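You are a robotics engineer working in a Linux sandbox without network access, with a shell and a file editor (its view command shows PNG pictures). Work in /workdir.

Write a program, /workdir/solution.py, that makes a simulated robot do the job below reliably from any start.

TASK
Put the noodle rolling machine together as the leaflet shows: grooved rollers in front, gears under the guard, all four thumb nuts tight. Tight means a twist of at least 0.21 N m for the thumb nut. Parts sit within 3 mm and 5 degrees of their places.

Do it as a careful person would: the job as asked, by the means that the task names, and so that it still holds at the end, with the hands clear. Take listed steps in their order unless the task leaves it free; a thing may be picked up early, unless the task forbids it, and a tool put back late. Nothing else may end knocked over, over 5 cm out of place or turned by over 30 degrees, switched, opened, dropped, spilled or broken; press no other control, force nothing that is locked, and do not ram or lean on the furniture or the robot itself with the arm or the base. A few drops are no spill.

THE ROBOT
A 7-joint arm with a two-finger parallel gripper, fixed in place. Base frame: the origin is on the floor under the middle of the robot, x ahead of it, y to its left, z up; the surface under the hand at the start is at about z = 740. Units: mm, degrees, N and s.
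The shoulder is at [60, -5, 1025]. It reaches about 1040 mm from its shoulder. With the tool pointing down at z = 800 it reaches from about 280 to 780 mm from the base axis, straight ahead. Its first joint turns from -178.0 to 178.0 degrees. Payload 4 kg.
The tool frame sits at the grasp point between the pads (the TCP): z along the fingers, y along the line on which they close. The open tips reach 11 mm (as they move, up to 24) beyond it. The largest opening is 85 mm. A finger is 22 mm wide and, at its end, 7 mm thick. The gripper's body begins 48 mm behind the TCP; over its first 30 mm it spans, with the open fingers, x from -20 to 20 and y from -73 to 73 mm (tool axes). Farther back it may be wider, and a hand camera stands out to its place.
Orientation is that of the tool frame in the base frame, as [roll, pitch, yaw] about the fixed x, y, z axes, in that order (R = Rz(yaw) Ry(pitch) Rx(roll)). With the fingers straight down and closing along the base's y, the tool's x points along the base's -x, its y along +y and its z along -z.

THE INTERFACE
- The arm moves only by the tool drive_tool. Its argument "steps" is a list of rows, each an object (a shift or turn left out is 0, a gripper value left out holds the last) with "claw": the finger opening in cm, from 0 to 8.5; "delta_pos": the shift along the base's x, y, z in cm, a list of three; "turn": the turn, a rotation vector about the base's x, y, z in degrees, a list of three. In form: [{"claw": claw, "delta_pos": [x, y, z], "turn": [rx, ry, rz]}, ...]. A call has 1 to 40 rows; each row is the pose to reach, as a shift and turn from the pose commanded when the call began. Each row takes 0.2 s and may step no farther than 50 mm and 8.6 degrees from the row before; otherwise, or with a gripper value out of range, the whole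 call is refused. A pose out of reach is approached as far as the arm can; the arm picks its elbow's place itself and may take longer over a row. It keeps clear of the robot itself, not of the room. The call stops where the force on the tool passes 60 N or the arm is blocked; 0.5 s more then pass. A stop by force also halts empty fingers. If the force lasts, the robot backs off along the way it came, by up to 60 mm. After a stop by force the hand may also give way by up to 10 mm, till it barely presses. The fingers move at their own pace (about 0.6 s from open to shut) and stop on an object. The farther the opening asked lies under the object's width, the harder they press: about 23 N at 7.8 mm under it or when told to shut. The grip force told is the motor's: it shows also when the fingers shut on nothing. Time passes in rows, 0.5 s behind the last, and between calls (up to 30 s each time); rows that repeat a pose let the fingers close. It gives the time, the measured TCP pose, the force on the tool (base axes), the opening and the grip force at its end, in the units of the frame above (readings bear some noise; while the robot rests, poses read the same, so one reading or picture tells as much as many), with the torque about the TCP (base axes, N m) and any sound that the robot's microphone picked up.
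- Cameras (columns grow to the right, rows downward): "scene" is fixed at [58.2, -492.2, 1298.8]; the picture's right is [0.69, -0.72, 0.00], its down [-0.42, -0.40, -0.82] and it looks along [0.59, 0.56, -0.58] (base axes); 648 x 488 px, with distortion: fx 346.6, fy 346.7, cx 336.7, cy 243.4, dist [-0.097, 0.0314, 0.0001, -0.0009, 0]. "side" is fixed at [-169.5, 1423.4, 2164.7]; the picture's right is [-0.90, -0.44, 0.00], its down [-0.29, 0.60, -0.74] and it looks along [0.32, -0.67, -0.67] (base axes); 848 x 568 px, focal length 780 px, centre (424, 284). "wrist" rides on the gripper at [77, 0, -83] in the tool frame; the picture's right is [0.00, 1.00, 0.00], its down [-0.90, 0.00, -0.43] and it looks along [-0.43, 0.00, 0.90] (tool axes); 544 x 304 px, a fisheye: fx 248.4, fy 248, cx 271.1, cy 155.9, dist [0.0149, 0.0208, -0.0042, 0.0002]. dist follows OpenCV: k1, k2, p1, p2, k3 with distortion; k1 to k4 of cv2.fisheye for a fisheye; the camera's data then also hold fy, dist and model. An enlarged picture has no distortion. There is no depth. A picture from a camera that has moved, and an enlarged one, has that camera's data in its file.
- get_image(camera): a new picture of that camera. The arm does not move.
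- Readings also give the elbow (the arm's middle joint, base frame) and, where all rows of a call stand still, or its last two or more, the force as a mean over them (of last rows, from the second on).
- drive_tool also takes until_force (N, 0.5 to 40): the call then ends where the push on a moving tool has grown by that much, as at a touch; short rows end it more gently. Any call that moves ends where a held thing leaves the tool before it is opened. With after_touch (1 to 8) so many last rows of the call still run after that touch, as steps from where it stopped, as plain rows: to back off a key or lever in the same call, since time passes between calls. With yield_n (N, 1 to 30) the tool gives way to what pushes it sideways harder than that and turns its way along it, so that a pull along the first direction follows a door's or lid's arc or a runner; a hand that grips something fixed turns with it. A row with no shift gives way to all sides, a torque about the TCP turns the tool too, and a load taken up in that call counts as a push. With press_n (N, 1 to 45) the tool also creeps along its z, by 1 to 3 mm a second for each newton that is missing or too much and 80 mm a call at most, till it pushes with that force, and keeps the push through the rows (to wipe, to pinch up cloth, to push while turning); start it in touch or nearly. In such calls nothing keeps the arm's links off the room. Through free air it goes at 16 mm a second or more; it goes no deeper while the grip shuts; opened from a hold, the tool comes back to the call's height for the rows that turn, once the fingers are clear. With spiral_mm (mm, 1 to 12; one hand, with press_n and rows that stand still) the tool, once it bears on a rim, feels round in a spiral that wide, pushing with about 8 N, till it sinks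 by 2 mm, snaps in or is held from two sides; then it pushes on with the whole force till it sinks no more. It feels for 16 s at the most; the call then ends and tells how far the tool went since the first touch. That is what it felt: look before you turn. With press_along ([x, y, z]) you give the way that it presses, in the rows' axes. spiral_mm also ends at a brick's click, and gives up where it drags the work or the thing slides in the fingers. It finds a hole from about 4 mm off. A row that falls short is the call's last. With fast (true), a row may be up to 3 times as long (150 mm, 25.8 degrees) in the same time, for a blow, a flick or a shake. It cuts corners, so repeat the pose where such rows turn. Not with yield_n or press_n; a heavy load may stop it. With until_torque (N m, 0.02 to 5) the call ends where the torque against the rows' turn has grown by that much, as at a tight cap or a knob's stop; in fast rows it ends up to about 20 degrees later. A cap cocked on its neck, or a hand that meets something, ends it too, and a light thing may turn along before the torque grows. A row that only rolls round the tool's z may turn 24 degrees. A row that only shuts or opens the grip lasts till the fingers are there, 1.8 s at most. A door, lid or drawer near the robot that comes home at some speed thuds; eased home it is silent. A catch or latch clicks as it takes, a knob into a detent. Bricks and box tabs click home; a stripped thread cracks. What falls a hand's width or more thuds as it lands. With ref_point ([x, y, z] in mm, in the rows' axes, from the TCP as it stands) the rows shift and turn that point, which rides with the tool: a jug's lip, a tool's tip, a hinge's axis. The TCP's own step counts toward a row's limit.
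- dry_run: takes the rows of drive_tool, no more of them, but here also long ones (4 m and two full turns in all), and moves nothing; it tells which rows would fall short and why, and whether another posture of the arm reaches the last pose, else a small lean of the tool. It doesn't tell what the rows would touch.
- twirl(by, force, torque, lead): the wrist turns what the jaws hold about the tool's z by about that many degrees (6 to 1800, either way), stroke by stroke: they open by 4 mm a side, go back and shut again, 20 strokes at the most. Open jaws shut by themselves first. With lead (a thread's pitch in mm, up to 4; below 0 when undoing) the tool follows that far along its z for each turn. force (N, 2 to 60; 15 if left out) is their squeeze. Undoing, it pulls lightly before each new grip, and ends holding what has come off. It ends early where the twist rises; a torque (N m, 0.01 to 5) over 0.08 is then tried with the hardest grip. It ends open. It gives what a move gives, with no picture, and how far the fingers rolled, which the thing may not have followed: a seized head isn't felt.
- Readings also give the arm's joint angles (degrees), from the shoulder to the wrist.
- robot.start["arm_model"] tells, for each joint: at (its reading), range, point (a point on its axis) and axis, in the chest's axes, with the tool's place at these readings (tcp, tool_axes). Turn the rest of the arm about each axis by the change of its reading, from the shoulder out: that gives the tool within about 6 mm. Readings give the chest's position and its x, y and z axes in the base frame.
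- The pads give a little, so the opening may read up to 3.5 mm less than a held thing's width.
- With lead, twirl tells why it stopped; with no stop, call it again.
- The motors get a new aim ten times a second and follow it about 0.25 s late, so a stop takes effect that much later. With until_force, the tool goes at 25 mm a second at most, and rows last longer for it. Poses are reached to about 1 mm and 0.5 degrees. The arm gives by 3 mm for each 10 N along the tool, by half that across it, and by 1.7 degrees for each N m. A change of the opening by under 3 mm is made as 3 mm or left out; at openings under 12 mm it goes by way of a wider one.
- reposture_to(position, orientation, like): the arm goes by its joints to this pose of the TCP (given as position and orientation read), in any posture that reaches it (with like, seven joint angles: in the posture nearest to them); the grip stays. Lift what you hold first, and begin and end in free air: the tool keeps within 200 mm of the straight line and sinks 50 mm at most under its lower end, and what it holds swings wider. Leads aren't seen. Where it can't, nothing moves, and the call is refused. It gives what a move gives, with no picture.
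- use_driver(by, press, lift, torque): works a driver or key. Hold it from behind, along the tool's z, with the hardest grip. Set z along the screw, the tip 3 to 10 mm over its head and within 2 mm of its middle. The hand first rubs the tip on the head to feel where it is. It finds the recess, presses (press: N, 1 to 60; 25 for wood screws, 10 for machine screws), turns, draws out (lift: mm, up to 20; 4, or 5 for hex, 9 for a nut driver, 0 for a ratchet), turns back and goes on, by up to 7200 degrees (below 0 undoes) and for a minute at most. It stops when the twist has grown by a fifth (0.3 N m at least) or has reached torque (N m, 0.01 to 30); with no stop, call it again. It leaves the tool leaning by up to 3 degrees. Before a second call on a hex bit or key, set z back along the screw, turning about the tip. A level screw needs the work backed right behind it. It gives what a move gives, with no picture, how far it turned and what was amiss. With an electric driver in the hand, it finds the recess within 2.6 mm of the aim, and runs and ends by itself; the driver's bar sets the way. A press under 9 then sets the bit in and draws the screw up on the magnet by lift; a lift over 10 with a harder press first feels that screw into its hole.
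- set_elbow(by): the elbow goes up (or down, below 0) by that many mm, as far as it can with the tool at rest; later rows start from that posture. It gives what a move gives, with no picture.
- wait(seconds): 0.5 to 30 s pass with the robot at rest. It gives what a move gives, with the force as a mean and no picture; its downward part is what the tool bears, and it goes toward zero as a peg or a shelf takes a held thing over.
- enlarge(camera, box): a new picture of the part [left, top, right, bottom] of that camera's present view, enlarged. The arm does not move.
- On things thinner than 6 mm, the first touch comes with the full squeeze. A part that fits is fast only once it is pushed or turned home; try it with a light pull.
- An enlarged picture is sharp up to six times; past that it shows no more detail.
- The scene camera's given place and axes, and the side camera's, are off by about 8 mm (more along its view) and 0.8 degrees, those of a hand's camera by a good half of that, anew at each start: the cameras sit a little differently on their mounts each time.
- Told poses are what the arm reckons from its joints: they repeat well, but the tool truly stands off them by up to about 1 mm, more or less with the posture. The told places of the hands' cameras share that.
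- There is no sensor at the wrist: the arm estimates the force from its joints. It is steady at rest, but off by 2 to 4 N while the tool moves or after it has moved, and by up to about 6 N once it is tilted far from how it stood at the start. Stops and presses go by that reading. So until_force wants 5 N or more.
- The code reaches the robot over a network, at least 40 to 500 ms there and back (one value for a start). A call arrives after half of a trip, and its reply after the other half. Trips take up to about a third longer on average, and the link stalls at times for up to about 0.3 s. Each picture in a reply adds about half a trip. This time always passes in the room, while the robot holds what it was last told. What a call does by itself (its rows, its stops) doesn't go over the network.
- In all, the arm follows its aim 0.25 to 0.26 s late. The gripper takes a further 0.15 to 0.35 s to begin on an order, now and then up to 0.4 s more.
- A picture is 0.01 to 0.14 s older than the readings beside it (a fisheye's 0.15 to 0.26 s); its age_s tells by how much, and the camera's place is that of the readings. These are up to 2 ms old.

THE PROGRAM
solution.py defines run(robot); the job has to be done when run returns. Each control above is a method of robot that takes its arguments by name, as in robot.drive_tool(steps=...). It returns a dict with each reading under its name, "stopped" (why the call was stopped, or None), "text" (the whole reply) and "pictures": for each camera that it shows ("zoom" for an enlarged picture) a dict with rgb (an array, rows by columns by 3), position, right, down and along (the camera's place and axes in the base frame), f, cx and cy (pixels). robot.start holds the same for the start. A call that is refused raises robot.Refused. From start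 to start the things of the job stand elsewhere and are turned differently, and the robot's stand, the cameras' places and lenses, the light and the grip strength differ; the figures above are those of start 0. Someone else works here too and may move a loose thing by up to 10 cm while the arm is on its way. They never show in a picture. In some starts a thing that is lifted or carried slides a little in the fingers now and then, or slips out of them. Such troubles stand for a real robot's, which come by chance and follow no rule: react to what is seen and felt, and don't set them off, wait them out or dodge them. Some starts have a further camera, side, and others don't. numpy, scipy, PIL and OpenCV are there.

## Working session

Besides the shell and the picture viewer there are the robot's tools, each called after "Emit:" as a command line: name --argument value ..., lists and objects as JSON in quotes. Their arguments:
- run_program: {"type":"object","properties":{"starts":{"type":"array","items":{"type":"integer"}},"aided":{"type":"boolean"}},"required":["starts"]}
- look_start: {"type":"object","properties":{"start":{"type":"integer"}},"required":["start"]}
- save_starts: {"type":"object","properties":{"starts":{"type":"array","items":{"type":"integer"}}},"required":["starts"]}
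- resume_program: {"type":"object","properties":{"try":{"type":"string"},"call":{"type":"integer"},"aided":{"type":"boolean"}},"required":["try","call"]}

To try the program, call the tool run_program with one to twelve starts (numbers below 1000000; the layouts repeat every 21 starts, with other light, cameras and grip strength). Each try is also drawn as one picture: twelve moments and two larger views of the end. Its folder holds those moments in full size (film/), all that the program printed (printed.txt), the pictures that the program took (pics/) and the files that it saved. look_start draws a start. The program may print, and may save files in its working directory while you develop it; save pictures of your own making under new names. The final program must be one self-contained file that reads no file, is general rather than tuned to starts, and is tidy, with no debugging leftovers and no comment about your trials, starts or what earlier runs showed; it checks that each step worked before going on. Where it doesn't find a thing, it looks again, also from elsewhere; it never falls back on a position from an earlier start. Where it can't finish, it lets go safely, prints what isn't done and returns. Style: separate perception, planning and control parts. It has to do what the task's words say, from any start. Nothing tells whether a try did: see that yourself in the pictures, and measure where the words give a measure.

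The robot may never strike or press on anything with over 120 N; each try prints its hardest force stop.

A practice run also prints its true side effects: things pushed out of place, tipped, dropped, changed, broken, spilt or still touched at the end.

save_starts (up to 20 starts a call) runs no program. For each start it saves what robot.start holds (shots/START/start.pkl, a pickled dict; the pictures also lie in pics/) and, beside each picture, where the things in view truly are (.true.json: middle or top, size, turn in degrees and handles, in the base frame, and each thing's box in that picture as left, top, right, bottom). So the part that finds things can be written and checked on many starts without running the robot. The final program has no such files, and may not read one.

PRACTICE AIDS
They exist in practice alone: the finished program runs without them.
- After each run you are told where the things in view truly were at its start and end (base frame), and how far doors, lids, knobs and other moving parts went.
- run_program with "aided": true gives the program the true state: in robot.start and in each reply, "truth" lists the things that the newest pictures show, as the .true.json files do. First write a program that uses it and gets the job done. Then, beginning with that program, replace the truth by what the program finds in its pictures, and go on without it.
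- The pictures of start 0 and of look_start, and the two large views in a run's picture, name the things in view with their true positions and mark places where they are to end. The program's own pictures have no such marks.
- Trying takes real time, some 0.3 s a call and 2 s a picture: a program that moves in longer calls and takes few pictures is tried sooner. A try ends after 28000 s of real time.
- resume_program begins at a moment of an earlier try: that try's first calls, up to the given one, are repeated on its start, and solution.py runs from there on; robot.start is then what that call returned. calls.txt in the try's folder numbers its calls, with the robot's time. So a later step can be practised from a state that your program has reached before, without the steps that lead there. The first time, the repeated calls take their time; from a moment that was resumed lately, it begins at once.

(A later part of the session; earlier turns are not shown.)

```bash
cd /workdir; cat src/c_vision.py src/g_arm.py
```

```text
# ======================================================================================
# Perception: pictures, fitting shapes to them, and finding things
# ======================================================================================

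BENCH_COLOUR = np.array([186.0, 158.0, 112.0])


def rise(value, low, high):
    return np.clip((value - low) / (high - low), 0.0, 1.0)


def nearest_pixel(image, pixels, *layer):
    columns = np.clip(np.rint(pixels[..., 0]), 0, image.shape[1] - 1).astype(int)
    rows = np.clip(np.rint(pixels[..., 1]), 0, image.shape[0] - 1).astype(int)
    return image[(rows, columns) + layer]


class View:
    """A picture without distortion, its camera's pose, and the shapes that stand before the lens."""

    def __init__(self, rgb, focal, centre, pose, screens=(), gain=1.0):
        self.rgb, self.focal, self.centre, self.pose = rgb, focal, np.array(centre, float), pose
        self.screens, self.gain = list(screens), gain
        self.size = np.array(rgb.shape[1::-1])
        self.tone = cv2.GaussianBlur(np.sqrt(255.0 * rgb.astype(np.float32)), (0, 0), 0.8)
        self.cache = {}

    @property
    def eye(self):
        return self.pose[:3, 3]

    def project(self, points):
        local = apply(inverse(self.pose), points)
        return local[..., :2] / np.maximum(local[..., 2:], 1.0) * self.focal + self.centre

    def contains(self, pixels, border=3):
        return ((pixels >= border) & (pixels < self.size - border)).all(-1)

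    def grain(self, point):
        """The size of a pixel at a point."""
        return max(apply(inverse(self.pose), point)[2], 20.0) / self.focal

    def shrunk(self, factor):
        if factor <= 1:
            return self
        if factor not in self.cache:
            rgb = cv2.resize(self.rgb, None, fx=1 / factor, fy=1 / factor, interpolation=cv2.INTER_AREA)
            self.cache[factor] = View(rgb, self.focal / factor, (self.centre + 0.5) / factor - 0.5, self.pose)
        small = self.cache[factor]
        small.pose, small.screens, small.gain = self.pose, self.screens, self.gain
        return small

    def shows(self, points, others=()):
        """Which points are in the picture and not behind the hand or one of the other things."""
        seen = self.contains(self.project(points))
        for shape, pose in self.screens + list(others):
            if not seen.any():
                break
            local, eye = apply(inverse(pose), points[seen]), apply(inverse(pose), self.eye)
            to_middle = shape.middle - eye
            if to_middle @ to_middle - (unit(local - eye) @ to_middle).max() ** 2 < (shape.radius + 2) ** 2:
                seen[seen] = ~shape.hides(eye, local, 0.8)
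        return seen

    def vacant(self, others, colour=None):
        """1 for the pixels that neither the hand nor a known thing takes up; with a colour, only solids of it count."""
        mask = np.ones(self.rgb.shape[:2], np.uint8)
        for shape, pose in self.screens + list(others):
            for solid in shape.solids:
                corners = apply(pose, solid.wire(1000 if isinstance(solid, Box) else solid.radius / 2))
                counts = colour is None or (solid.colour or shape.colour) in (colour, None)
                if counts and apply(inverse(self.pose), corners)[:, 2].min() > 2:
                    cv2.fillConvexPoly(mask, cv2.convexHull(np.rint(self.project(corners)).astype(np.int32)), 0)
        mask[[0, -1]] = mask[:, [0, -1]] = 0
        return mask

    def paint(self, name):
        """How well each pixel matches a named colour, from 0 to 1."""
        if "red" not in self.cache:
            red, green, blue = cv2.split(cv2.GaussianBlur(self.rgb, (0, 0), 0.7).astype(np.float32)
                                         * np.float32(self.gain) + 6)
            warm, yellow = np.log(red / green), np.log(green / blue)
            light = (red + green + blue) / (BENCH_COLOUR.sum() + 18)
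            tint, redness = yellow + 0.5 * np.abs(warm), warm - 0.6 * yellow
            plain, glare = rise(tint, 0.37, 0.31), rise(self.rgb[..., 1].astype(np.float32), 205, 235) * rise(warm, 0.12, 0.05)
            self.cache.update(
                red=rise(redness, 0.10, 0.25), green=rise(warm, -0.05, -0.2),
                brass=rise(yellow + 0.3 * glare, 0.42, 0.58) * rise(redness, 0.1, 0.0) * rise(warm, -0.15, -0.05),
                pale=plain * rise(light, 0.45, 0.65), grey=rise(tint, 0.30, 0.20) * rise(light, 0.5, 0.7),
                dark=np.maximum(plain * rise(light, 0.95, 0.7), rise(light, 0.42, 0.3) * rise(np.abs(warm), 0.5, 0.35)),
                wood=rise(np.hypot(warm - 0.15, 0.7 * (yellow - 0.34)), 0.1, 0.06) * rise(light, 0.3, 0.4))
            self.cache["polished"] = np.maximum(self.cache["grey"], 0.5 * self.cache["wood"])  # it may mirror the bench
        return self.cache[name]

    def contours(self):
        """How strong an edge runs through or next to each pixel, for eight directions of its normal."""
        if "contours" not in self.cache:
            dx, dy = (cv2.Sobel(self.tone, cv2.CV_32F, *order, scale=0.25) for order in ((1, 0), (0, 1)))
            layers = []
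            for angle in np.arange(8) * np.pi / 8:
                across = np.linalg.norm(dx * np.cos(angle) + dy * np.sin(angle), axis=2)
                along = np.linalg.norm(dy * np.cos(angle) - dx * np.sin(angle), axis=2)
                strength = np.maximum(across - along, 0).astype(np.float32) ** 2
                layers.append(cv2.blur(cv2.dilate(strength / (strength + 100), np.ones((3, 3))), (3, 3)))
            self.cache["contours"] = np.stack(layers, 2)
        return self.cache["contours"]


class Tracing:
    """The edges of a posed shape in one view: where they should lie, and the contrast across them."""

    def __init__(self, shape, pose, view, others, reach):
        points, tangents, self.silhouette, _ = shape.outline(apply(inverse(pose), view.eye))
        points, tangents = apply(pose, points), tangents @ pose[:3, :3].T
        seen = view.shows(points, others)
        self.view, self.points, self.silhouette = view, points[seen], self.silhouette[seen]
        self.pixels = view.project(self.points)
        along = unit(view.project(self.points + 0.1 * tangents[seen]) - self.pixels)
        self.normals = along[:, ::-1] * [-1, 1]
        self.weights = np.where(self.silhouette, 1.0, 0.4)
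        self.offsets = np.arange(-reach, reach + 0.1, 0.5)
        self.contrast = np.zeros((0, len(self.offsets)))
        if seen.any():
            steps = np.arange(-reach - 0.5, reach + 0.6, 0.5)[None, :, None] * self.normals[:, None]
            lines = [(self.pixels[:, None] + steps + side * along[:, None]).astype(np.float32) for side in (-1.5, 0, 1.5)]
            profile = sum(cv2.remap(view.tone, line, None, cv2.INTER_CUBIC, borderMode=cv2.BORDER_REPLICATE)
                          for line in lines) / 3
            self.contrast = np.linalg.norm(profile[:, 2:] - profile[:, :-2], axis=2)

    def slopes(self, pivot):
        """How far each edge moves across itself for each of the six motions of a pivot frame."""
        motions = [pivot @ twist(0.01 * row) @ inverse(pivot) for row in np.eye(6)]
        return np.column_stack([((self.view.project(apply(m, self.points)) - self.pixels) * self.normals).sum(1)
                                for m in motions]) / 0.01

    def matches(self):
        """The offset and the trust of the picture's edge that goes with each sample."""
        before, peak, after = self.contrast[:, :-2], self.contrast[:, 1:-1], self.contrast[:, 2:]
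        offsets, reach = self.offsets[1:-1], self.offsets[-1]
        merit = np.sqrt(peak) * ((peak >= before) & (peak > after) & (peak > 2.5))
        best = np.arange(len(peak)), (merit * np.exp(-1.1 * (offsets / reach) ** 2)).argmax(1)
        fine = offsets + 0.25 * (before - after) / np.minimum(before - 2 * peak + after, -1e-6)
        return np.where(merit[best] > 0, fine[best], 0.0), np.minimum(merit[best] ** 2 / 10, 1.0)


def rough_fit(shape, pose, views, pivot, spread, others=()):
    """Searches the whole spread of poses for the one that lays the most edges on edges."""
    random = np.random.default_rng(0)
    for _ in range(2):
        sway = 2.2 * (np.max(spread[:3]) + 0.7 * np.radians(np.max(spread[3:])) * shape.radius)
        middle = apply(pose, shape.middle)
        small = [view.shrunk(int(np.clip(sway / view.grain(middle) / 22 + 0.7, 1, 4))) for view in views]
        reach = int(np.clip(max(sway / view.grain(middle) for view in small), 6, 40))
        tracings = [Tracing(shape, pose, view, others, reach) for view in small]
        thin = slice(None, None, 1 + sum(len(t.points) for t in tracings) // 500)
        slopes = np.vstack([t.slopes(pivot) for t in tracings])[thin]
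        if len(slopes) < 10:
            return pose
        power = np.vstack([t.contrast for t in tracings])[thin].astype(np.float32) ** 2
        power = power / (power + 50) * np.concatenate([t.weights for t in tracings])[thin, None]
        best = np.zeros((1, 6))
        for level in range(4):
            width = max(1, int(reach / 2 ** (level + 1)))
            eased = cv2.blur(cv2.dilate(power, np.ones((1, width | 1))), ((width + 1) | 1, 1))
            tried = np.vstack([best, best[random.integers(len(best), size=1200)]
                               + random.normal(size=(1200, 6)) * spread * 0.45 ** level])
            columns = np.clip(np.rint(2 * (tried @ slopes.T + reach)), 0, 4 * reach).astype(int)
            merit = eased[np.arange(len(slopes)), columns].mean(1) - 0.004 * ((tried / spread) ** 2).sum(1)
            best = tried[np.argsort(-merit)[:10]]
        pose = pivot @ twist(best[0]) @ inverse(pivot) @ pose
        spread = 0.3 * spread
    return pose


def weigh(tracing, reach):
    offsets, trust = tracing.matches()
    weights = trust * tracing.weights / (1 + (4 * offsets / reach) ** 2)
    return offsets, weights * min(1.0, 150 / max(len(offsets), 1)) / 0.5 ** 2


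def fine_fit(bodies, views, pivot, spread, others=(), change=np.zeros(6), reaches=(5, 4, 3, 2.5, 2.5)):
    """The motion that best lays the edges of some (shape, pose) pairs, moved as one, on the pictures' edges.

    They move about the pivot frame, by about the spread (three shifts, three turns).
    """
    stiffness = np.array(spread, float) ** -2
    for reach in reaches:
        normal, right = np.diag(stiffness), -change * stiffness
        posed = [(shape, pivot @ twist(change) @ inverse(pivot) @ pose) for shape, pose in bodies]
        for view, (k, body) in itertools.product(views, enumerate(posed)):
            tracing = Tracing(*body, view, list(others) + posed[:k] + posed[k + 1:], reach)
            slopes, (offsets, weights) = tracing.slopes(pivot), weigh(tracing, reach)
            normal, right = normal + (slopes.T * weights) @ slopes, right + slopes.T @ (weights * offsets)
        change = untwist(twist(np.linalg.solve(normal, right)) @ twist(change))
    return pivot @ twist(change) @ inverse(pivot)


def fit(shape, pose, views, pivot, spread, others=()):
    """The pose, within about the spread of a guess, that best explains the pictures' edges."""
    rough = rough_fit(shape, pose, views, pivot, np.array(spread, float), others)
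    change = untwist(inverse(pivot) @ rough @ inverse(pose) @ pivot)
    return fine_fit([(shape, pose)], views, pivot, spread, others, change) @ pose


def skin_in_sight(shape, pose, eye, count):
    """About so many skin points that face the eye and have a colour of their own, and those colours."""
    eye = apply(inverse(pose), eye)
    facing = (unit(eye - shape.skin[:, :3]) * shape.skin[:, 3:]).sum(1)
    chance = np.random.default_rng(0).random(len(facing))
    rows = np.flatnonzero((facing > chance) & (shape.colours != "steel"))
    rows = rows[::1 + len(rows) // (2 * count)]
    rows = rows[~shape.hides(eye, shape.skin[rows, :3] + 0.5 * shape.skin[rows, 3:], 0.0)]
    return apply(pose, shape.skin[rows, :3]), shape.colours[rows]


def edge_support(shape, pose, view, others):
    """For each sample of the silhouette, how well an edge of the picture lies on it."""
    tracing = Tracing(shape, pose, view, others, 3)
    offsets, trust = tracing.matches()
    return (np.minimum(2 * trust, 1) * rise(np.abs(offsets), 1.8, 0.8))[tracing.silhouette]


def agreement(shape, pose, views, others=()):
    """How well a posed shape explains the pictures, from 0 to 1, by its edges and by its colours."""
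    edges, colours = [], []
    for view in views:
        view = view.shrunk(int(np.clip(0.45 / view.grain(apply(pose, shape.middle)), 1, 4)))
        edges += list(edge_support(shape, pose, view, others))
        points, names = skin_in_sight(shape, pose, view.eye, 150)
        seen = view.shows(points, others)
        colours += [nearest_pixel(view.paint("polished" if name == "grey" else name), pixel)
                    for name, pixel in zip(names[seen], view.project(points[seen]))]
    if len(edges) < 15 or len(colours) < 5:
        return 0.0
    return float(np.mean(edges) * min(1.0, np.mean(colours) / 0.7))


def coarse(shape, view, point):
    """The view, made as coarse as a search for the shape allows."""
    return view.shrunk(int(np.clip(max(shape.radius / 45, 0.8) / view.grain(point) + 0.5, 1, 5)))


@functools.lru_cache(maxsize=None)
def aspect(shape, colour, eye):
    """A few skin points of a colour, and a few silhouette points with their tangents, as an eye sees them."""
    skin, names = skin_in_sight(shape, np.eye(4), np.array(eye), 40)
    points, tangents, silhouette, _ = shape.outline(np.array(eye))
    rows = np.flatnonzero(silhouette)[::1 + silhouette.sum() // 80]
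    return skin[names == colour], points[rows], tangents[rows]


def sweep(shape, colour, rests, view, spots, vacant):
    """Tries each resting pose at each spot on the bench; gives (merit, pose) for the likeliest ones."""
    paint, contours = view.paint(colour) * vacant, view.contours() * vacant[..., None]
    to_camera, found = inverse(view.pose), []
    cells = np.unique(np.floor(spots[:, :2] / 80), axis=0, return_inverse=True)[1].ravel()

    def lookup(points, steps):
        x, y, z = (points[:, k].astype(np.float32) + steps[:, k, None] for k in range(3))
        scale = view.focal / np.maximum(z, 1)
        columns, rows = (np.clip(u * scale + (middle + 0.5), 0, size - 1).astype(np.int32)
                         for u, middle, size in zip((x, y), view.centre.tolist(), view.size.tolist()))
        return rows, columns

    for cell in range(cells.max() + 1):
        places = spots[cells == cell]
        anchor = places.mean(0)
        steps = ((places - anchor) @ to_camera[:3, :3].T).astype(np.float32)
        for rest in rests:
            local = to_camera @ moved(rest, anchor)
            skin, points, tangents = aspect(shape, colour, tuple(np.round(-local[:3, 3] @ local[:3, :3] / 50) * 50))
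            pixels = lookup(apply(local, skin), steps)
            inside = paint[pixels].sum(1) / np.maximum(vacant[pixels].sum(1), 0.6 * len(skin) + 1)
            likely = np.flatnonzero(inside > 0.55)
            if len(likely):
                points, tangents = apply(local, points), tangents @ local[:3, :3].T
                along = tangents[:, :2] - points[:, :2] * tangents[:, 2:] / points[:, 2:]
                layers = np.rint(np.arctan2(along[:, 0], -along[:, 1]) / (np.pi / 8)).astype(int) % 8
                pixels = lookup(points, steps[likely])
                edges = contours[pixels + (layers,)].sum(1) / np.maximum(vacant[pixels].sum(1), 0.75 * len(points))
                merit = 0.5 * inside[likely] + edges
                found.append((merit.max(), moved(rest, places[likely[merit.argmax()]])))
    return sorted(found, key=lambda item: -item[0])


# ======================================================================================
# Control: the arm and its cameras
# ======================================================================================

class Setback(Exception):
    """A step didn't go as planned; the job looks again and tries anew."""


class Impasse(Exception):
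    """The job can't go on."""


def straight(start, goal, step=10.0):
    """Poses on the straight way between two poses."""
    rotation = untwist(goal @ inverse(start))[3:]
    count = int(max(gap(start, goal)[0], 3 * np.linalg.norm(rotation)) / step) + 2
    return [between_poses(start, goal, part) for part in np.linspace(0, 1, count)]


def between_poses(a, b, part):
    pose = turn(untwist(b @ inverse(a))[3:], part) @ a
    pose[:3, 3] = a[:3, 3] + part * (b[:3, 3] - a[:3, 3])
    return pose


def paced(poses, speed):
    """One pose for each row along a path, starting and ending gently; the speed is in mm a row."""
    steps = [max(distance / speed, angle / min(8.0, speed / 2)) for distance, angle in map(gap, poses, poses[1:])]
    run = np.r_[0.0, np.cumsum(steps)]
    ramp = max(1.0, speed / 12)
    for count in itertools.count(1):
        shares = np.minimum(1.0, np.minimum(np.arange(1, count + 1), np.arange(count, 0, -1)) / ramp)
        if shares.sum() >= run[-1]:
            break
    places = np.interp(np.cumsum(shares) * run[-1] / shares.sum(), run + 1e-9 * np.arange(len(run)), np.arange(len(run)))
    legs = np.minimum(places.astype(int), len(poses) - 2)
    return [between_poses(poses[leg], poses[leg + 1], place - leg) for leg, place in zip(legs, places)]


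class Arm:
    """Moves the tool to poses in the base frame."""

    def __init__(self, robot):
        self.robot, self.reply = robot, robot.start

    @property
    def tool(self):
        pose = shift(*self.reply["position"])
        pose[:3, :3] = Rotation.from_euler("xyz", self.reply["orientation"], degrees=True).as_matrix()
        return pose

    @property
    def opening(self):
        return float(np.clip(self.reply["gripper_width"], 0, 85))

    @property
    def roll(self):
        return self.reply["joint angles"][6]

    @property
    def drift(self):
        """How far the joints are from the posture with the elbow up."""
        return np.abs(self.reply["joint angles"] - Posture(self.tool).joints).max()

    @property
    def force(self):
        return np.array(self.reply["force"])

    @property
    def lost_hold(self):
        return "left the tool" in (self.reply["stopped"] or "")

    def drive(self, poses, opening=None, **options):
        """Runs one row for each pose; tells whether all were run."""
        before = self.tool
        for first in range(0, len(poses), 40):
            rows = [{"delta_pos": list((place_of(pose) - place_of(before)) / 10),
                     "turn": list(np.round(untwist(pose @ inverse(before))[3:], 4))} for pose in poses[first:first + 40]]
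            if opening is not None:
                rows[0]["claw"] = float(np.clip(opening, 0, 85)) / 10
            self.reply = self.robot.drive_tool(steps=rows, **options)
            if self.reply["stopped"]:
                return False
            before = poses[first + len(rows) - 1]
        return True

    def follow(self, path, speed=44.0, **options):
        return self.drive(paced(path, speed) + [path[-1]] * 2, **options) and max(gap(self.tool, path[-1])) < 4

    def line(self, goal, speed=30.0, **options):
        return self.follow(straight(self.tool, goal), speed, **options)

    def slide(self, by, speed, **options):
        """Shifts the tool without turning it."""
        count, tool = int(np.ceil(np.linalg.norm(by) / speed)), self.tool
        return self.drive([moved(tool, by * min(1.0, row / max(count, 1))) for row in range(1, count + 2)], **options)

    def aim(self, goal, point):
        """Goes to a pose nearby, and corrects until a point that rides with the tool is where that pose puts it."""
        if not self.line(goal, 12.0, until_force=8):
            return
        for _ in range(2):
            if gap(self.tool, goal)[1] > 0.27:
                self.line(goal, 12.0)
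        for _ in range(4):
            error = apply(goal, point) - apply(self.tool, point)
            if np.linalg.norm(error) > 0.42:
                self.slide(error, 2.0)

    def feel_in(self, way):
        """Feels round for the hole while pressing lightly along a way."""
        self.drive([self.tool] * 3, press_n=8, spiral_mm=3, press_along=list(way))

    def spin(self, angle, opening, sink=0.0):
        """Sets the fingers, and then turns the upright tool clockwise as it sinks."""
        tool = self.tool
        shares = np.r_[0, spanning(0, 1, 23.5 / max(abs(angle), 1)), 1]
        return self.drive([moved(turn(-Z, share * angle) @ moved(tool, -place_of(tool)), place_of(tool) - share * sink * Z)
                           for share in shares], opening)

    def set_opening(self, opening):
        self.drive([self.tool] * 3, opening)

    def raise_elbow(self):
        self.reply = self.robot.set_elbow(by=150)

    def reposture(self):
        """Brings the joints into the posture with the elbow up; tells whether they can get there."""
        try:
            self.reply = self.robot.reposture_to(position=self.reply["position"], orientation=self.reply["orientation"],
                                                 like=Posture(self.tool).joints.tolist())
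        except self.robot.Refused:
            return False
        return True


class HandCamera:
    """Takes enlarged pictures with the camera on the wrist."""

    def __init__(self, arm):
        self.arm, self.lens = arm, arm.reply["pictures"]["wrist"]
        self.mount, self.gain = inverse(arm.tool) @ camera_pose(self.lens), 1.0

    def pixel(self, direction):
        matrix = np.array([[self.lens["f"], 0, self.lens["cx"]], [0, self.lens["fy"], self.lens["cy"]], [0, 0, 1]])
        flat = np.array([[direction[:2] / max(direction[2], 1e-3)]])
        return cv2.fisheye.distortPoints(flat, matrix, np.array(self.lens["dist"], float))[0, 0]

    def picture(self, point, radius):
        """A view of what lies within a radius of a point."""
        tool = self.arm.tool
        direction = apply(inverse(tool @ self.mount), point)
        half = max(self.lens["f"] * np.arctan2(radius, np.linalg.norm(direction)), 24)
        size = np.array(self.lens["rgb"].shape[1::-1])
        middle = np.clip(self.pixel(direction), 20, size - 20)
        box = np.r_[np.maximum(middle - half, 0), np.minimum(middle + half, size)]
        zoom = self.arm.robot.enlarge(camera="wrist", box=[int(edge) for edge in box])["pictures"]["zoom"]
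        return View(zoom["rgb"], zoom["f"], (zoom["cx"], zoom["cy"]), tool @ self.mount,
                    [(hand_shape(round(self.arm.opening)), tool)], self.gain)
```

```bash
cd /workdir/runs/040_start38/pics; python ../../../dev/mont.py /tmp/m.png 4 0.62 099_zoom.png 104_zoom.png 112_zoom.png 115_zoom.png 118_zoom.png 121_zoom.png 123_zoom.png 127_zoom.png 129_zoom.png 132_zoom.png 136_zoom.png 139_zoom.png; cat /workdir/src/f_grasps.py
```

```text
# ======================================================================================
# Planning: grasps, seats and moves
# ======================================================================================

@dataclass(eq=False)
class Grasp:
    """The tool's pose in a part's frame, and the part's width between the pads.

    With a skew, the hand comes turned so far about the vertical, and the shutting fingers swing the part after it.
    """
    tool: np.ndarray
    width: float
    cost: float
    skew: float = 0.0

    def on(self, pose):
        """The tool's pose for taking a part that lies at a pose."""
        tool = pose @ self.tool
        if self.skew:
            pivot = shift(*apply(tool, (tip_reach(self.width) - 8) * Z))
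            tool = pivot @ turn(Z, self.skew) @ inverse(pivot) @ tool
        return tool


def first_of(items, count):
    return list(itertools.islice(items, count))


def both_ways(*angles):
    return (0,) + tuple(sign * angle for angle in angles for sign in SIGNS)


ALL_ROUND = tuple(range(-165, 181, 15))
GOOD_ENOUGH = 6.0  # the cost up to which a part goes straight into its seat


def pinches(point, closing, width, depths, tilts=(0,), approach=-Z, asides=(0,), cost=0.0, frames=(np.eye(4),)):
    """Grasps about a point, tilted about the closing line.

    The finger tips reach beyond the point by one of the depths and stand off it by one of the asides; the first is best.
    """
    grasps = []
    for (rank, depth), aside, tilt, sign in itertools.product(enumerate(depths), asides, tilts, SIGNS):
        y, z = sign * closing, turn(closing, tilt)[:3, :3] @ approach
        tool = frame(point + (depth - tip_reach(width)) * z + aside * np.cross(y, z), np.cross(y, z), y, z)
        grasps += [Grasp(base @ tool, width, cost + 0.25 * rank + abs(aside) / 30) for base in frames]
    return grasps


def wheel_grasps():
    rolls = [turn(X, roll) for roll in ALL_ROUND]
    rim = pinches((0, 0, 36), X, 16, (6, 10), both_ways(20), frames=rolls)
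    hub = pinches((9, 0, 0), Y, 24, (0,), both_ways(20, 40, 60), -X, (0, -11, 11), 2.0, rolls[:12])
    handle = pinches((-22, 0, 26), Y, 13.8, (8, 3), both_ways(30, 60), X, cost=2.0,
                     frames=[shift(z=26) @ roll @ shift(z=-26) for roll in rolls[:12:2]])
    return rim + hub + handle


def feed_table_grasps():
    ends = [np.eye(4), turn(Z, 180)]
    middle = pinches((0, 0, 48), Y, 53, (4.5, 10), ALL_ROUND)
    for grasp in middle:  # seen end on, the table can't be measured in the fingers
        grasp.cost += 2.0 * (apply(grasp.tool, CAMERA_PLACE)[2] < 80)
    return (middle
            + pinches((50, 0, 50), Y, 53, (12,), ALL_ROUND, cost=2.5, frames=ends)
            + pinches((0, 0, 15), X, 60, (8, 3), ALL_ROUND, cost=2.0)
            + pinches((58.8, 0, 58), X, 2.6, (6, 3, 0), both_ways(15, 30, 45), cost=5.0, frames=ends))


def bar_grasps():
    grasps = (pinches((0, 0, 6), X, 17.8, (3.8, 1), both_ways(15) + (165, 180, 195), asides=(0, -12, 12))
              + pinches((0, 0, 6), Z, 12, (-3.2,), (0, 180), X, cost=1.0))
    for y, tilt in itertools.product(both_ways(25, 50), both_ways(15, 30, 45)):  # for a bar that leans on something
        depth, cost = (4.5 - 11 * abs(math.sin(math.radians(tilt)))) / math.cos(math.radians(tilt)), 6.0 + abs(y) / 25
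        grasps += pinches((0, y, 6), X, 17.8, (depth,), (tilt, tilt + 180), cost=cost)
        grasps += pinches((0, y, 6), Z, 12, (depth,), (tilt, tilt + 180), X, cost=cost)
    return grasps


def guard_grasps():
    top = pinches((-5.1, 0, 90), X, 18.8, (8, 18), both_ways(10, 20, 35, 50))
    sides = [pinches((-7, s * 54, 60), Y, 4, (5, 1), ALL_ROUND, cost=3.0) for s in SIGNS]
    foot = [pinches((6 + 11 * abs(math.sin(math.radians(tilt))), 0, 2), Z, 3.9, (0,), (tilt,), -X, cost=5.0)
            for tilt in both_ways(15, 30, 45)]
    return sum(sides + foot, top)


ROLLS = [turn(X, roll) for roll in both_ways(12, 24)]
ROLLER_GRASPS = pinches((4, 0, 0), Y, 32, (8,), both_ways(12, 24), asides=(0, -25, 25), frames=ROLLS)
GRASPS = {
    FRAME: pinches((0, 0, 82), X, 18, (23, 16, 6), both_ways(10, 20, 35))
    + pinches((0, 0, 80), Y, 46.4, (-4, -8), ALL_ROUND, cost=3.0),
    BLOCK: pinches((0, 0, 11), X, 24.8, (4, 0), ALL_ROUND, asides=(0, -4, 4))
    + pinches((0, 0, 11), Y, 22, (4, 1), ALL_ROUND, asides=(0, -4, 4), cost=1.0),
    NUT: pinches((0, 0, 9.5), X, 29, (6.5, 3), ALL_ROUND, asides=both_ways(5, 9), frames=[turn(Z, yaw) for yaw in range(0, 180, 15)]),
    BAR: bar_grasps(), GUARD: guard_grasps(), FEED_TABLE: feed_table_grasps(), WHEEL: wheel_grasps(),
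    GROOVED: ROLLER_GRASPS, SMOOTH: ROLLER_GRASPS, DRIVE: ROLLER_GRASPS}


def twins(shape):
    """The turns about its middle that leave a block or a bar looking the same."""
    return [shift(*shape.middle) @ spin @ shift(*-shape.middle) for spin in (np.eye(4), turn(Z, 180), turn(X, 180), turn(Y, 180))]


@functools.lru_cache(maxsize=None)
def set_down_poses(kind, rank):
    """The poses, each with a cost, from which a part that is let go comes to lie in the rests of a rank."""
    shape, rests = kind.shape, kind.rests[rank]
    if kind is WHEEL:
        return [((rest[2, 2] + 1) * (rank == 0), rest) for rest in rests]
    if kind in (BLOCK, BAR):
        rests = [rest @ twin for rest in rests for twin in twins(shape)]
    if kind is NUT and rank == 1:
        rests = [rest @ turn(Z, yaw) for rest in rests for yaw in ALL_ROUND]
    tilts = {BAR: [(Y, 48), (Y, -48)], BLOCK: [(axis, 20) for axis in (X, -X, Y, -Y)],
             NUT: [(heading(yaw), 25) for yaw in ALL_ROUND] * (rank == 0)}.get(kind, [])
    return ([(0.0, resting(shape, rest)) for rest in rests]
            + [(1.0, resting(shape, turn(*tilt) @ rest)) for rest in rests for tilt in tilts])


@dataclass(eq=False)
class Seat:
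    """A part's place in the machine's frame, and how the part gets there.

    The part may sit there with any of the turns. The hand brings it to let_go from that place, after a travel
    along the way from where it enters, and presses so much further. The guide is the seat of the part that it goes on.
    """
    name: str
    kind: Kind
    pose: np.ndarray
    travel: float
    turns: list
    way: np.ndarray = dataclasses.field(default_factory=lambda: -Z)
    let_go: np.ndarray = dataclasses.field(default_factory=lambda: np.eye(4))
    guide: "Seat" = None
    press: float = 2.5
    part: Thing = None
    detours: int = 0

    def nominal(self, machine, pose):
        """The allowed pose that is nearest to a given one, in the machine's frame."""
        return min((self.pose @ spin for spin in self.turns), key=lambda place: gap(machine @ place, pose)[1])


def seats_of_leaflet():
    """The places of the parts, in the leaflet's order."""
    def at(x, y, z):
        return shift(x, y, z) @ turn(Z, -90)

    ends, sides, rows = [np.eye(4), turn(Z, 180)], {"left": STUD_Y, "right": -STUD_Y}, {"front": -1, "rear": 1}
    seats = [Seat(f"{side} frame", FRAME, at(0, y, 0), STUD_TOP, ends) for side, y in sides.items()]
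    for name, kind, x, z in (("lower front", GROOVED, -SLOT_X, LOWER_AXLE), ("lower rear", SMOOTH, SLOT_X, LOWER_AXLE),
                             ("upper front", GROOVED, -SLOT_X, UPPER_AXLE), ("drive", DRIVE, SLOT_X, UPPER_AXLE)):
        seats.append(Seat(f"{name} roller", kind, at(x, 0, z), FRAME_TOP + 6 - z, ROLLS))
    corners = [(f"{row} {side}", sign, y) for (side, y), (row, sign) in itertools.product(sides.items(), rows.items())]
    drive, lip = seats[-1], shift(14, 0, 0)
    seats += [Seat(f"{name} block", BLOCK, at(sign * SLOT_X, y, UPPER_AXLE + 6), 17, twins(BLOCK.shape),
                   let_go=shift(z=6), guide=seats[y < 0], press=0) for name, sign, y in corners]
    seats += [Seat(f"{side} bar", BAR, at(0, y, FRAME_TOP), STUD_TOP - FRAME_TOP, twins(BAR.shape))
              for side, y in sides.items()]
    seats += [Seat(f"{name} nut", NUT, at(sign * STUD_X, y, BAR_TOP), STUD_TOP - BAR_TOP - 8,
                   [turn(Z, yaw) for yaw in range(0, 360, 30)], let_go=shift(z=8)) for name, sign, y in corners]
    return seats + [
        Seat("feed table", FEED_TABLE, at(POST_X, 0, 0), 5, ends, let_go=shift(z=POST_TOP - 5) @ turn(X, -4)),
        Seat("gear guard", GUARD, at(0, -111.5, 0), 82, ends[:1], press=0,
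             let_go=shift(-1.2, 0, 2) @ lip @ turn(Y, 6) @ inverse(lip)),
        Seat("hand wheel", WHEEL, at(SLOT_X, SHAFT_SHOULDER + 13.5, UPPER_AXLE), 24,
             [turn(X, roll) for roll in range(0, 360, 15)], -Y, shift(-6), drive, 0)]


@dataclass
class Move:
    """Taking a part with a grasp, from fingers opened so wide, and leaving it at a pose: in a seat or on the bench."""
    part: Thing
    grasp: Grasp
    opening: float
    goal: np.ndarray
    seat: Seat = None
    attempts: int = 0


def fit_in_seat(seat, machine, views, others):
    """The pose of a part in a seat that best explains the views, and how well it does."""
    shape = seat.kind.shape
    places = [machine @ seat.pose @ spin for spin in (seat.turns if seat.kind is WHEEL else seat.turns[:1])]
    nominal = max(places, key=lambda place: agreement(shape, place, views, others))
    spread = np.array(seat.kind.play) * [0.6, 0.4, 0, 0, 0, 0.3] + [0, 0, 0.1, 0.03, 0.03, 0]
    pose = max((fit(shape, nominal @ shift(along), views, level_frame(nominal), spread, others)
                for along in (both_ways(5) if seat.kind in ROLLERS else [0])), key=lambda place: agreement(shape, place, views, others))
    note('  inspect %.2f' % agreement(shape, pose, views, others), untwist(inverse(nominal) @ pose))  # DEV
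    dump('inspect', views, [(shape, pose)], others)  # DEV
    return pose, agreement(shape, pose, views, others)


def settled(kind, pose, bench):
    """The pose in which a part comes to rest when it is let go just so; its given pose if that isn't on the bench."""
    if kind not in (BLOCK, BAR, NUT):
        return pose
    up = max(np.vstack([np.eye(3), -np.eye(3)]), key=lambda axis: axis @ (pose[2, :3] / np.ptp(kind.shape.wire, axis=0)))
    if kind is NUT and not up[2]:
        up = unit(pose[2, :3] * [1, 1, 0])
    up = pose[:3, :3] @ up
    tilt = turn(unit(np.cross(up, Z)), angle_between(up, Z)) @ moved(pose, -place_of(pose))
    return moved(resting(kind.shape, tilt), np.r_[apply(pose, kind.shape.middle)[:2], bench[2, 3]])


def run_out(kind, pose):
    """The poses that a part may pass once it is set down: the wheel rolls on until its handle hangs lowest."""
    if kind is not WHEEL or abs(pose[2, 0]) > 0.3:
        return []
    angle = math.atan2(pose[2, 1], -pose[2, 2])
    return [moved(pose @ turn(X, math.degrees(roll)), 42 * roll * np.cross(pose[:3, 0], Z))
            for roll in spanning(-0.15 * angle, 1.15 * angle, 0.6)]


def lean_of(tool):
    return math.degrees(math.acos(max(-1.0, min(1.0, -tool[2, 2]))))


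def awkwardness(tool, lean_weight):
    """What a tool pose costs; infinite if it is out of reach."""
    strain = Posture(tool).strain() if lean_of(tool) < 78 else 1.0
    return np.inf if strain >= 1.0 else 2.0 * strain ** 2 + lean_weight * lean_of(tool)


def way_up(part, tool, opening, obstacles):
    """The direction in which to lift a part: straight up, unless something hangs over it."""
    def room(way):
        steps = [distance * way for distance in (8, 16, 28)]
        return min(hand_room([moved(tool, step) for step in steps], opening, obstacles),
                   *(clearance(part.kind.shape, moved(part.pose, step), obstacles, 0.0) + 1.5 for step in steps))

    slanted = [unit(Z + slope * heading(side)) for slope in (0.6, 1.5) for side in range(0, 360, 45)]
    return Z if room(Z) > 0 else max([Z] + slanted, key=room)


def above_bench(tool, opening, height):
    """Whether the hand keeps off a bench of some height."""
    lowest = [(shape.sketch @ tool[2, :3]).min() + tool[2, 3] - height for shape in (hand_shape(round(opening)), WRIST)]
    return lowest[0] > 1.0 and lowest[1] > 9.0


def hand_room(poses, opening, obstacles):
    """The least room, up to 6 mm, that the fingers keep at these poses; the wrist and the arm need more."""
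    room = open_room(poses, WRIST.wire, obstacles, 14.0) - 8.0
    for pose in poses:
        room = clearance(hand_shape(round(min(opening, 85))), pose, obstacles, room) if room > 0 else room
    return room


class Planner:
    """Chooses moves for one part. Some loose parts may be ignored as obstacles, and some points shunned as places."""

    def __init__(self, scene, part, ignored=(), skews=(0,), shunned=()):
        self.scene, self.part, self.ignored, self.skews, self.shunned = scene, part, ignored, skews, shunned
        self.obstacles = scene.obstacles(part, *ignored)
        self.loose = [other.body for other in scene.loose() if other is not part and other not in ignored]

    def taking(self, pose, grasp):
        """The cost of tightness and the finger opening for taking the part where it lies at a pose."""
        tool, shape, best = grasp.on(pose), self.part.kind.shape, (np.inf, None)
        poses = [tool @ shift(z=-back) for back in (0, 15, 35, 60)]
        if grasp.skew:
            before, after = (clearance(shape, at, self.obstacles, 0.0) for at in (pose, tool @ inverse(grasp.tool)))
            if after < before - 8:
                return best
        if all(Posture(near).strain() < 1.05 for near in (poses[-1], moved(tool, 40 * Z))):
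            for margin in (14, 9, 6, 3.5):
                opening = min(grasp.width + margin + 0.7 * abs(grasp.skew), 85)
                if hand_room(poses[:2], opening, [(shape, pose)]) > 0.8:
                    room = hand_room(poses, opening, self.obstacles)
                    cost = (14 - margin) / 10 + 3 * rise(room, 5, 1) if room > 1.0 else np.inf
                    best = min(best, (cost, opening), key=lambda item: item[0])
                    if room > 5:
                        break
        return best

    def seating(self, goal, grasp, seat):
        """The cost of tightness for leaving the part in its seat."""
        way = self.scene.machine[:3, :3] @ seat.way
        poses = [moved(goal, -back * way) for back in np.linspace(0, seat.travel + 15, 5)]
        tools = [pose @ grasp.tool for pose in poses]
        if Posture(tools[-1]).strain() > 1.0 or min(clearance(self.part.kind.shape, pose, self.loose, 3) for pose in poses) < 3:
            return np.inf
        if hand_room(tools, grasp.width + 8, self.loose) < 3:
            return np.inf
        room = hand_room(tools, grasp.width + 2, self.obstacles) + 2 * (self.part.kind is FEED_TABLE)
        return rise(room, 4, 0) if room > 0 else np.inf

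    def grasps(self, pose):
        """The grasps that the arm reaches on the part at a pose, with their costs, cheapest first."""
        grasps = [dataclasses.replace(grasp, skew=skew, cost=grasp.cost + abs(skew) / 8)
                  for grasp in GRASPS[self.part.kind] for skew in self.skews
                  if lean_of(pose @ grasp.tool) < 78 and (skew == 0 or abs((pose @ grasp.tool)[2, 1]) < 0.2)]
        rated = [(grasp.cost + awkwardness(grasp.on(pose), 0.05), grasp) for grasp in grasps
                 if above_bench(pose @ grasp.tool, grasp.width, self.scene.bench[2, 3])]
        return sorted((item for item in rated if item[0] < np.inf), key=lambda item: item[0])

    def to_seat(self, pose, seat):
        """The best move of the part from a pose straight into its seat, and its cost."""
        goals = [self.scene.machine @ seat.pose @ seat.let_go @ spin for spin in seat.turns]
        best = (np.inf, None)
        for cost, grasp in self.grasps(pose):
            if cost >= best[0]:
                break
            ends = [(awkwardness(goal @ grasp.tool, 0.06), goal) for goal in goals]
            ends = sorted((end for end in ends if cost + end[0] < best[0]), key=lambda end: end[0])[:3]
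            tightness, opening = self.taking(pose, grasp) if ends else (np.inf, None)
            for more, goal in ends:
                total = cost + tightness + more
                total += self.seating(goal, grasp, seat) if total < best[0] else np.inf
                if total < best[0]:
                    best = (total, Move(self.part, grasp, opening, goal, seat))
        return best

    def free_places(self):
        """Points on the bench for the part; the first have room, are in easy reach, near to it and far from the edges."""
        scene, shape = self.scene, self.part.kind.shape
        edge = shape.radius * np.array([0.7, -0.7]) + [25, -25]
        spots = grid(scene.bench, *(scene.limits + edge), 30)
        machine_room = (block_of_room((-110, 130), (-160, 190), (-20, 200)), scene.machine)
        room = np.min([other.distance(apply(inverse(there), spots[:, None] + np.outer([5, 20, 70], Z)).reshape(-1, 3))
                       .reshape(-1, 3).min(1) for other, there in self.obstacles + [machine_room]], axis=0)
        reach = np.linalg.norm((spots - SHOULDER)[:, :2], axis=1)
        cost = (np.abs(reach - 520) + 0.25 * np.linalg.norm(spots - self.part.middle, axis=1)
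                + 4 * np.maximum(shape.radius + 45 - room, 0) + 2 * np.maximum(170 - scene.inland(spots), 0)
                + sum(4 * np.maximum(shape.radius + 200 - np.linalg.norm(spots - point, axis=1), 0) for point in self.shunned))
        places = []
        for spot in spots[np.argsort(cost)][np.sort(cost) < 850]:
            if all(np.linalg.norm(spot - place) > 70 for place in places):
                places.append(spot)
        return places[:18]

    def layings(self, grasp, rank):
        """The poses, each with a cost, in which a grasp can lay the part into the rests of a rank."""
        tools = ((cost, rest, rest @ grasp.tool) for cost, rest in set_down_poses(self.part.kind, rank))
        return [(cost + 0.03 * lean_of(tool), rest) for cost, rest, tool in tools
                if lean_of(tool) < 78 and above_bench(tool, grasp.width + 6, 0.0)]

    def turnings(self, pose, rank):
        """The ways, cheapest first, to take the part and lay it in the rests of a rank: (cost, grasp, opening, rest)."""
        ways = [(cost + more, grasp, rest) for cost, grasp in self.grasps(pose) for more, rest in self.layings(grasp, rank)]
        taking = functools.cache(lambda grasp: self.taking(pose, grasp))
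        for cost, grasp, rest in sorted(ways, key=lambda way: way[0]):
            tightness, opening = taking(grasp)
            if opening is not None:
                yield cost + tightness, grasp, opening, rest

    def has_room(self, move):
        """Whether the part and the hand have room where a move ends, and the part wherever it may roll from there."""
        kind = self.part.kind
        return (clearance(kind.shape, move.goal, self.obstacles, 20) >= 20
                and hand_room([move.goal @ move.grasp.tool], move.grasp.width + 10, self.obstacles) > 5
                and all(self.scene.inland(place_of(pose)) > 60 and clearance(kind.shape, pose, self.obstacles, 8) >= 8
                        for pose in run_out(kind, move.goal)))

    def set_downs(self, turnings):
        """Some moves of the part to free places, by the first few of the turnings that give any."""
        places, turnings, found = self.free_places(), iter(turnings), []
        for few in (first_of(turnings, 8) for _ in range(8)):
            for place in itertools.takewhile(lambda _: len(found) < 30, places):
                moves = [(cost, Move(self.part, grasp, opening, moved(turn(Z, yaw) @ rest, place)))
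                         for cost, grasp, opening, rest in few for yaw in range(0, 360, 30)]
                moves, here = [(cost + awkwardness(move.goal @ move.grasp.tool, 0.0), move) for cost, move in moves], []
                for cost, move in sorted(moves, key=lambda item: item[0])[:40]:
                    if cost < np.inf and len(here) < 6 and all(gap(move.goal, old.goal)[1] > 25 for old in here) and self.has_room(move):
                        here.append(move)
                found += here
            if found:
                break
        return found

    def to_bench(self, seat):
        """A move of the part to a free place, where it lies as well as can be.

        Best is a pose from which it goes into its seat, next one from which it can be turned further.
        """
        later = Planner(self.scene, self.part, self.ignored)
        for rank in range(len(self.part.kind.rests) if self.part.perched else self.part.kind.rank(self.part.pose) + 1):
            best = (np.inf, None)
            for move in self.set_downs(self.turnings(self.part.pose, rank)):
                cost = later.to_seat(move.goal, seat)[0]
                if cost < GOOD_ENOUGH:
                    return move
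                if rank:
                    cost = min([cost + 20] + [way[0] for better in range(rank) for way in first_of(later.turnings(move.goal, better), 8)])
                best = min(best, (min(cost, 100), move), key=lambda item: item[0])
            if best[1]:
                return best[1]
        return None

    def lay_down(self, grasp):
        """A move of the part, which is held with a grasp, back to where it lay or else to a free place."""
        part, back = self.part, Move(self.part, grasp, grasp.width, self.part.pose)
        tool = part.pose @ grasp.tool
        if (not part.perched and awkwardness(tool, 0.0) < np.inf and above_bench(tool, grasp.width, self.scene.bench[2, 3] - 1)
                and hand_room([tool], grasp.width + 4, self.obstacles) > 0):
            return back
        turnings = ([(cost, grasp, grasp.width, rest) for cost, rest in self.layings(grasp, rank)] for rank in range(len(part.kind.rests)))
        return next(itertools.chain.from_iterable(map(self.set_downs, turnings)), back)


def plan_rescue(scene, seats):
    """A move, to a free place, of a part that the growing machine would shut in; None if there is no such part."""
    for part in scene.loose():
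        own = [k for k, seat in enumerate(seats) if seat.kind is part.kind and seat.part is None]
        if own and np.linalg.norm(part.middle - place_of(scene.machine)) < 260:
            later = Planner(scene, part, scene.loose())
            later.obstacles += [(seat.kind.shape, scene.machine @ seat.pose) for seat in seats[:own[-1]] if seat.part is None]
            if not any(later.taking(part.pose, grasp)[0] < 2.5 for _, grasp in later.grasps(part.pose)):
                move = Planner(scene, part).to_bench(seats[own[0]])
                if move:
                    return move
    return None


def hindrances(scene, part, seat, most):
    """The loose parts without which a part would go into its seat at less than some cost; none if that doesn't help."""
    def helps(ignored):
        return Planner(scene, part, ignored).to_seat(part.pose, seat)[0] < most

    ends = np.array([part.middle, place_of(scene.machine @ seat.pose)])
    near = sorted((other for other in scene.loose() if other is not part),
                  key=lambda other: np.linalg.norm(other.middle - ends, axis=1).min())[:5]
    if not helps(near):
        return []
    for other in near[::-1]:
        if helps([rest for rest in near if rest is not other]):
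            near.remove(other)
    return near


def plan_move(scene, seat, seats):
    """The next move toward filling a seat: of a part into it, or of a part or what hinders it to a free place."""
    parts = scene.loose(seat.kind)
    cost, move = min((Planner(scene, part).to_seat(part.pose, seat) for part in parts), key=lambda item: item[0])
    if cost < GOOD_ENOUGH + max(seat.detours - 3, 0):
        return move
    seat.detours += 1
    hindered = [(part, hindrances(scene, part, seat, min(cost - 1, GOOD_ENOUGH))) for part in parts]
    for part, others in sorted(hindered, key=lambda item: len(item[1])):
        for other in others:
            its_seat = next(later for later in seats if later.kind is other.kind and later.part is None)
            clearing = Planner(scene, other, shunned=[part.middle]).to_bench(its_seat)
            if clearing:
                return clearing
    planners = (Planner(scene, part, skews=skews) for skews in ((0,), both_ways(15, 30, 42)) for part in parts)
    return next(filter(None, (planner.to_bench(seat) for planner in planners)), move)
```

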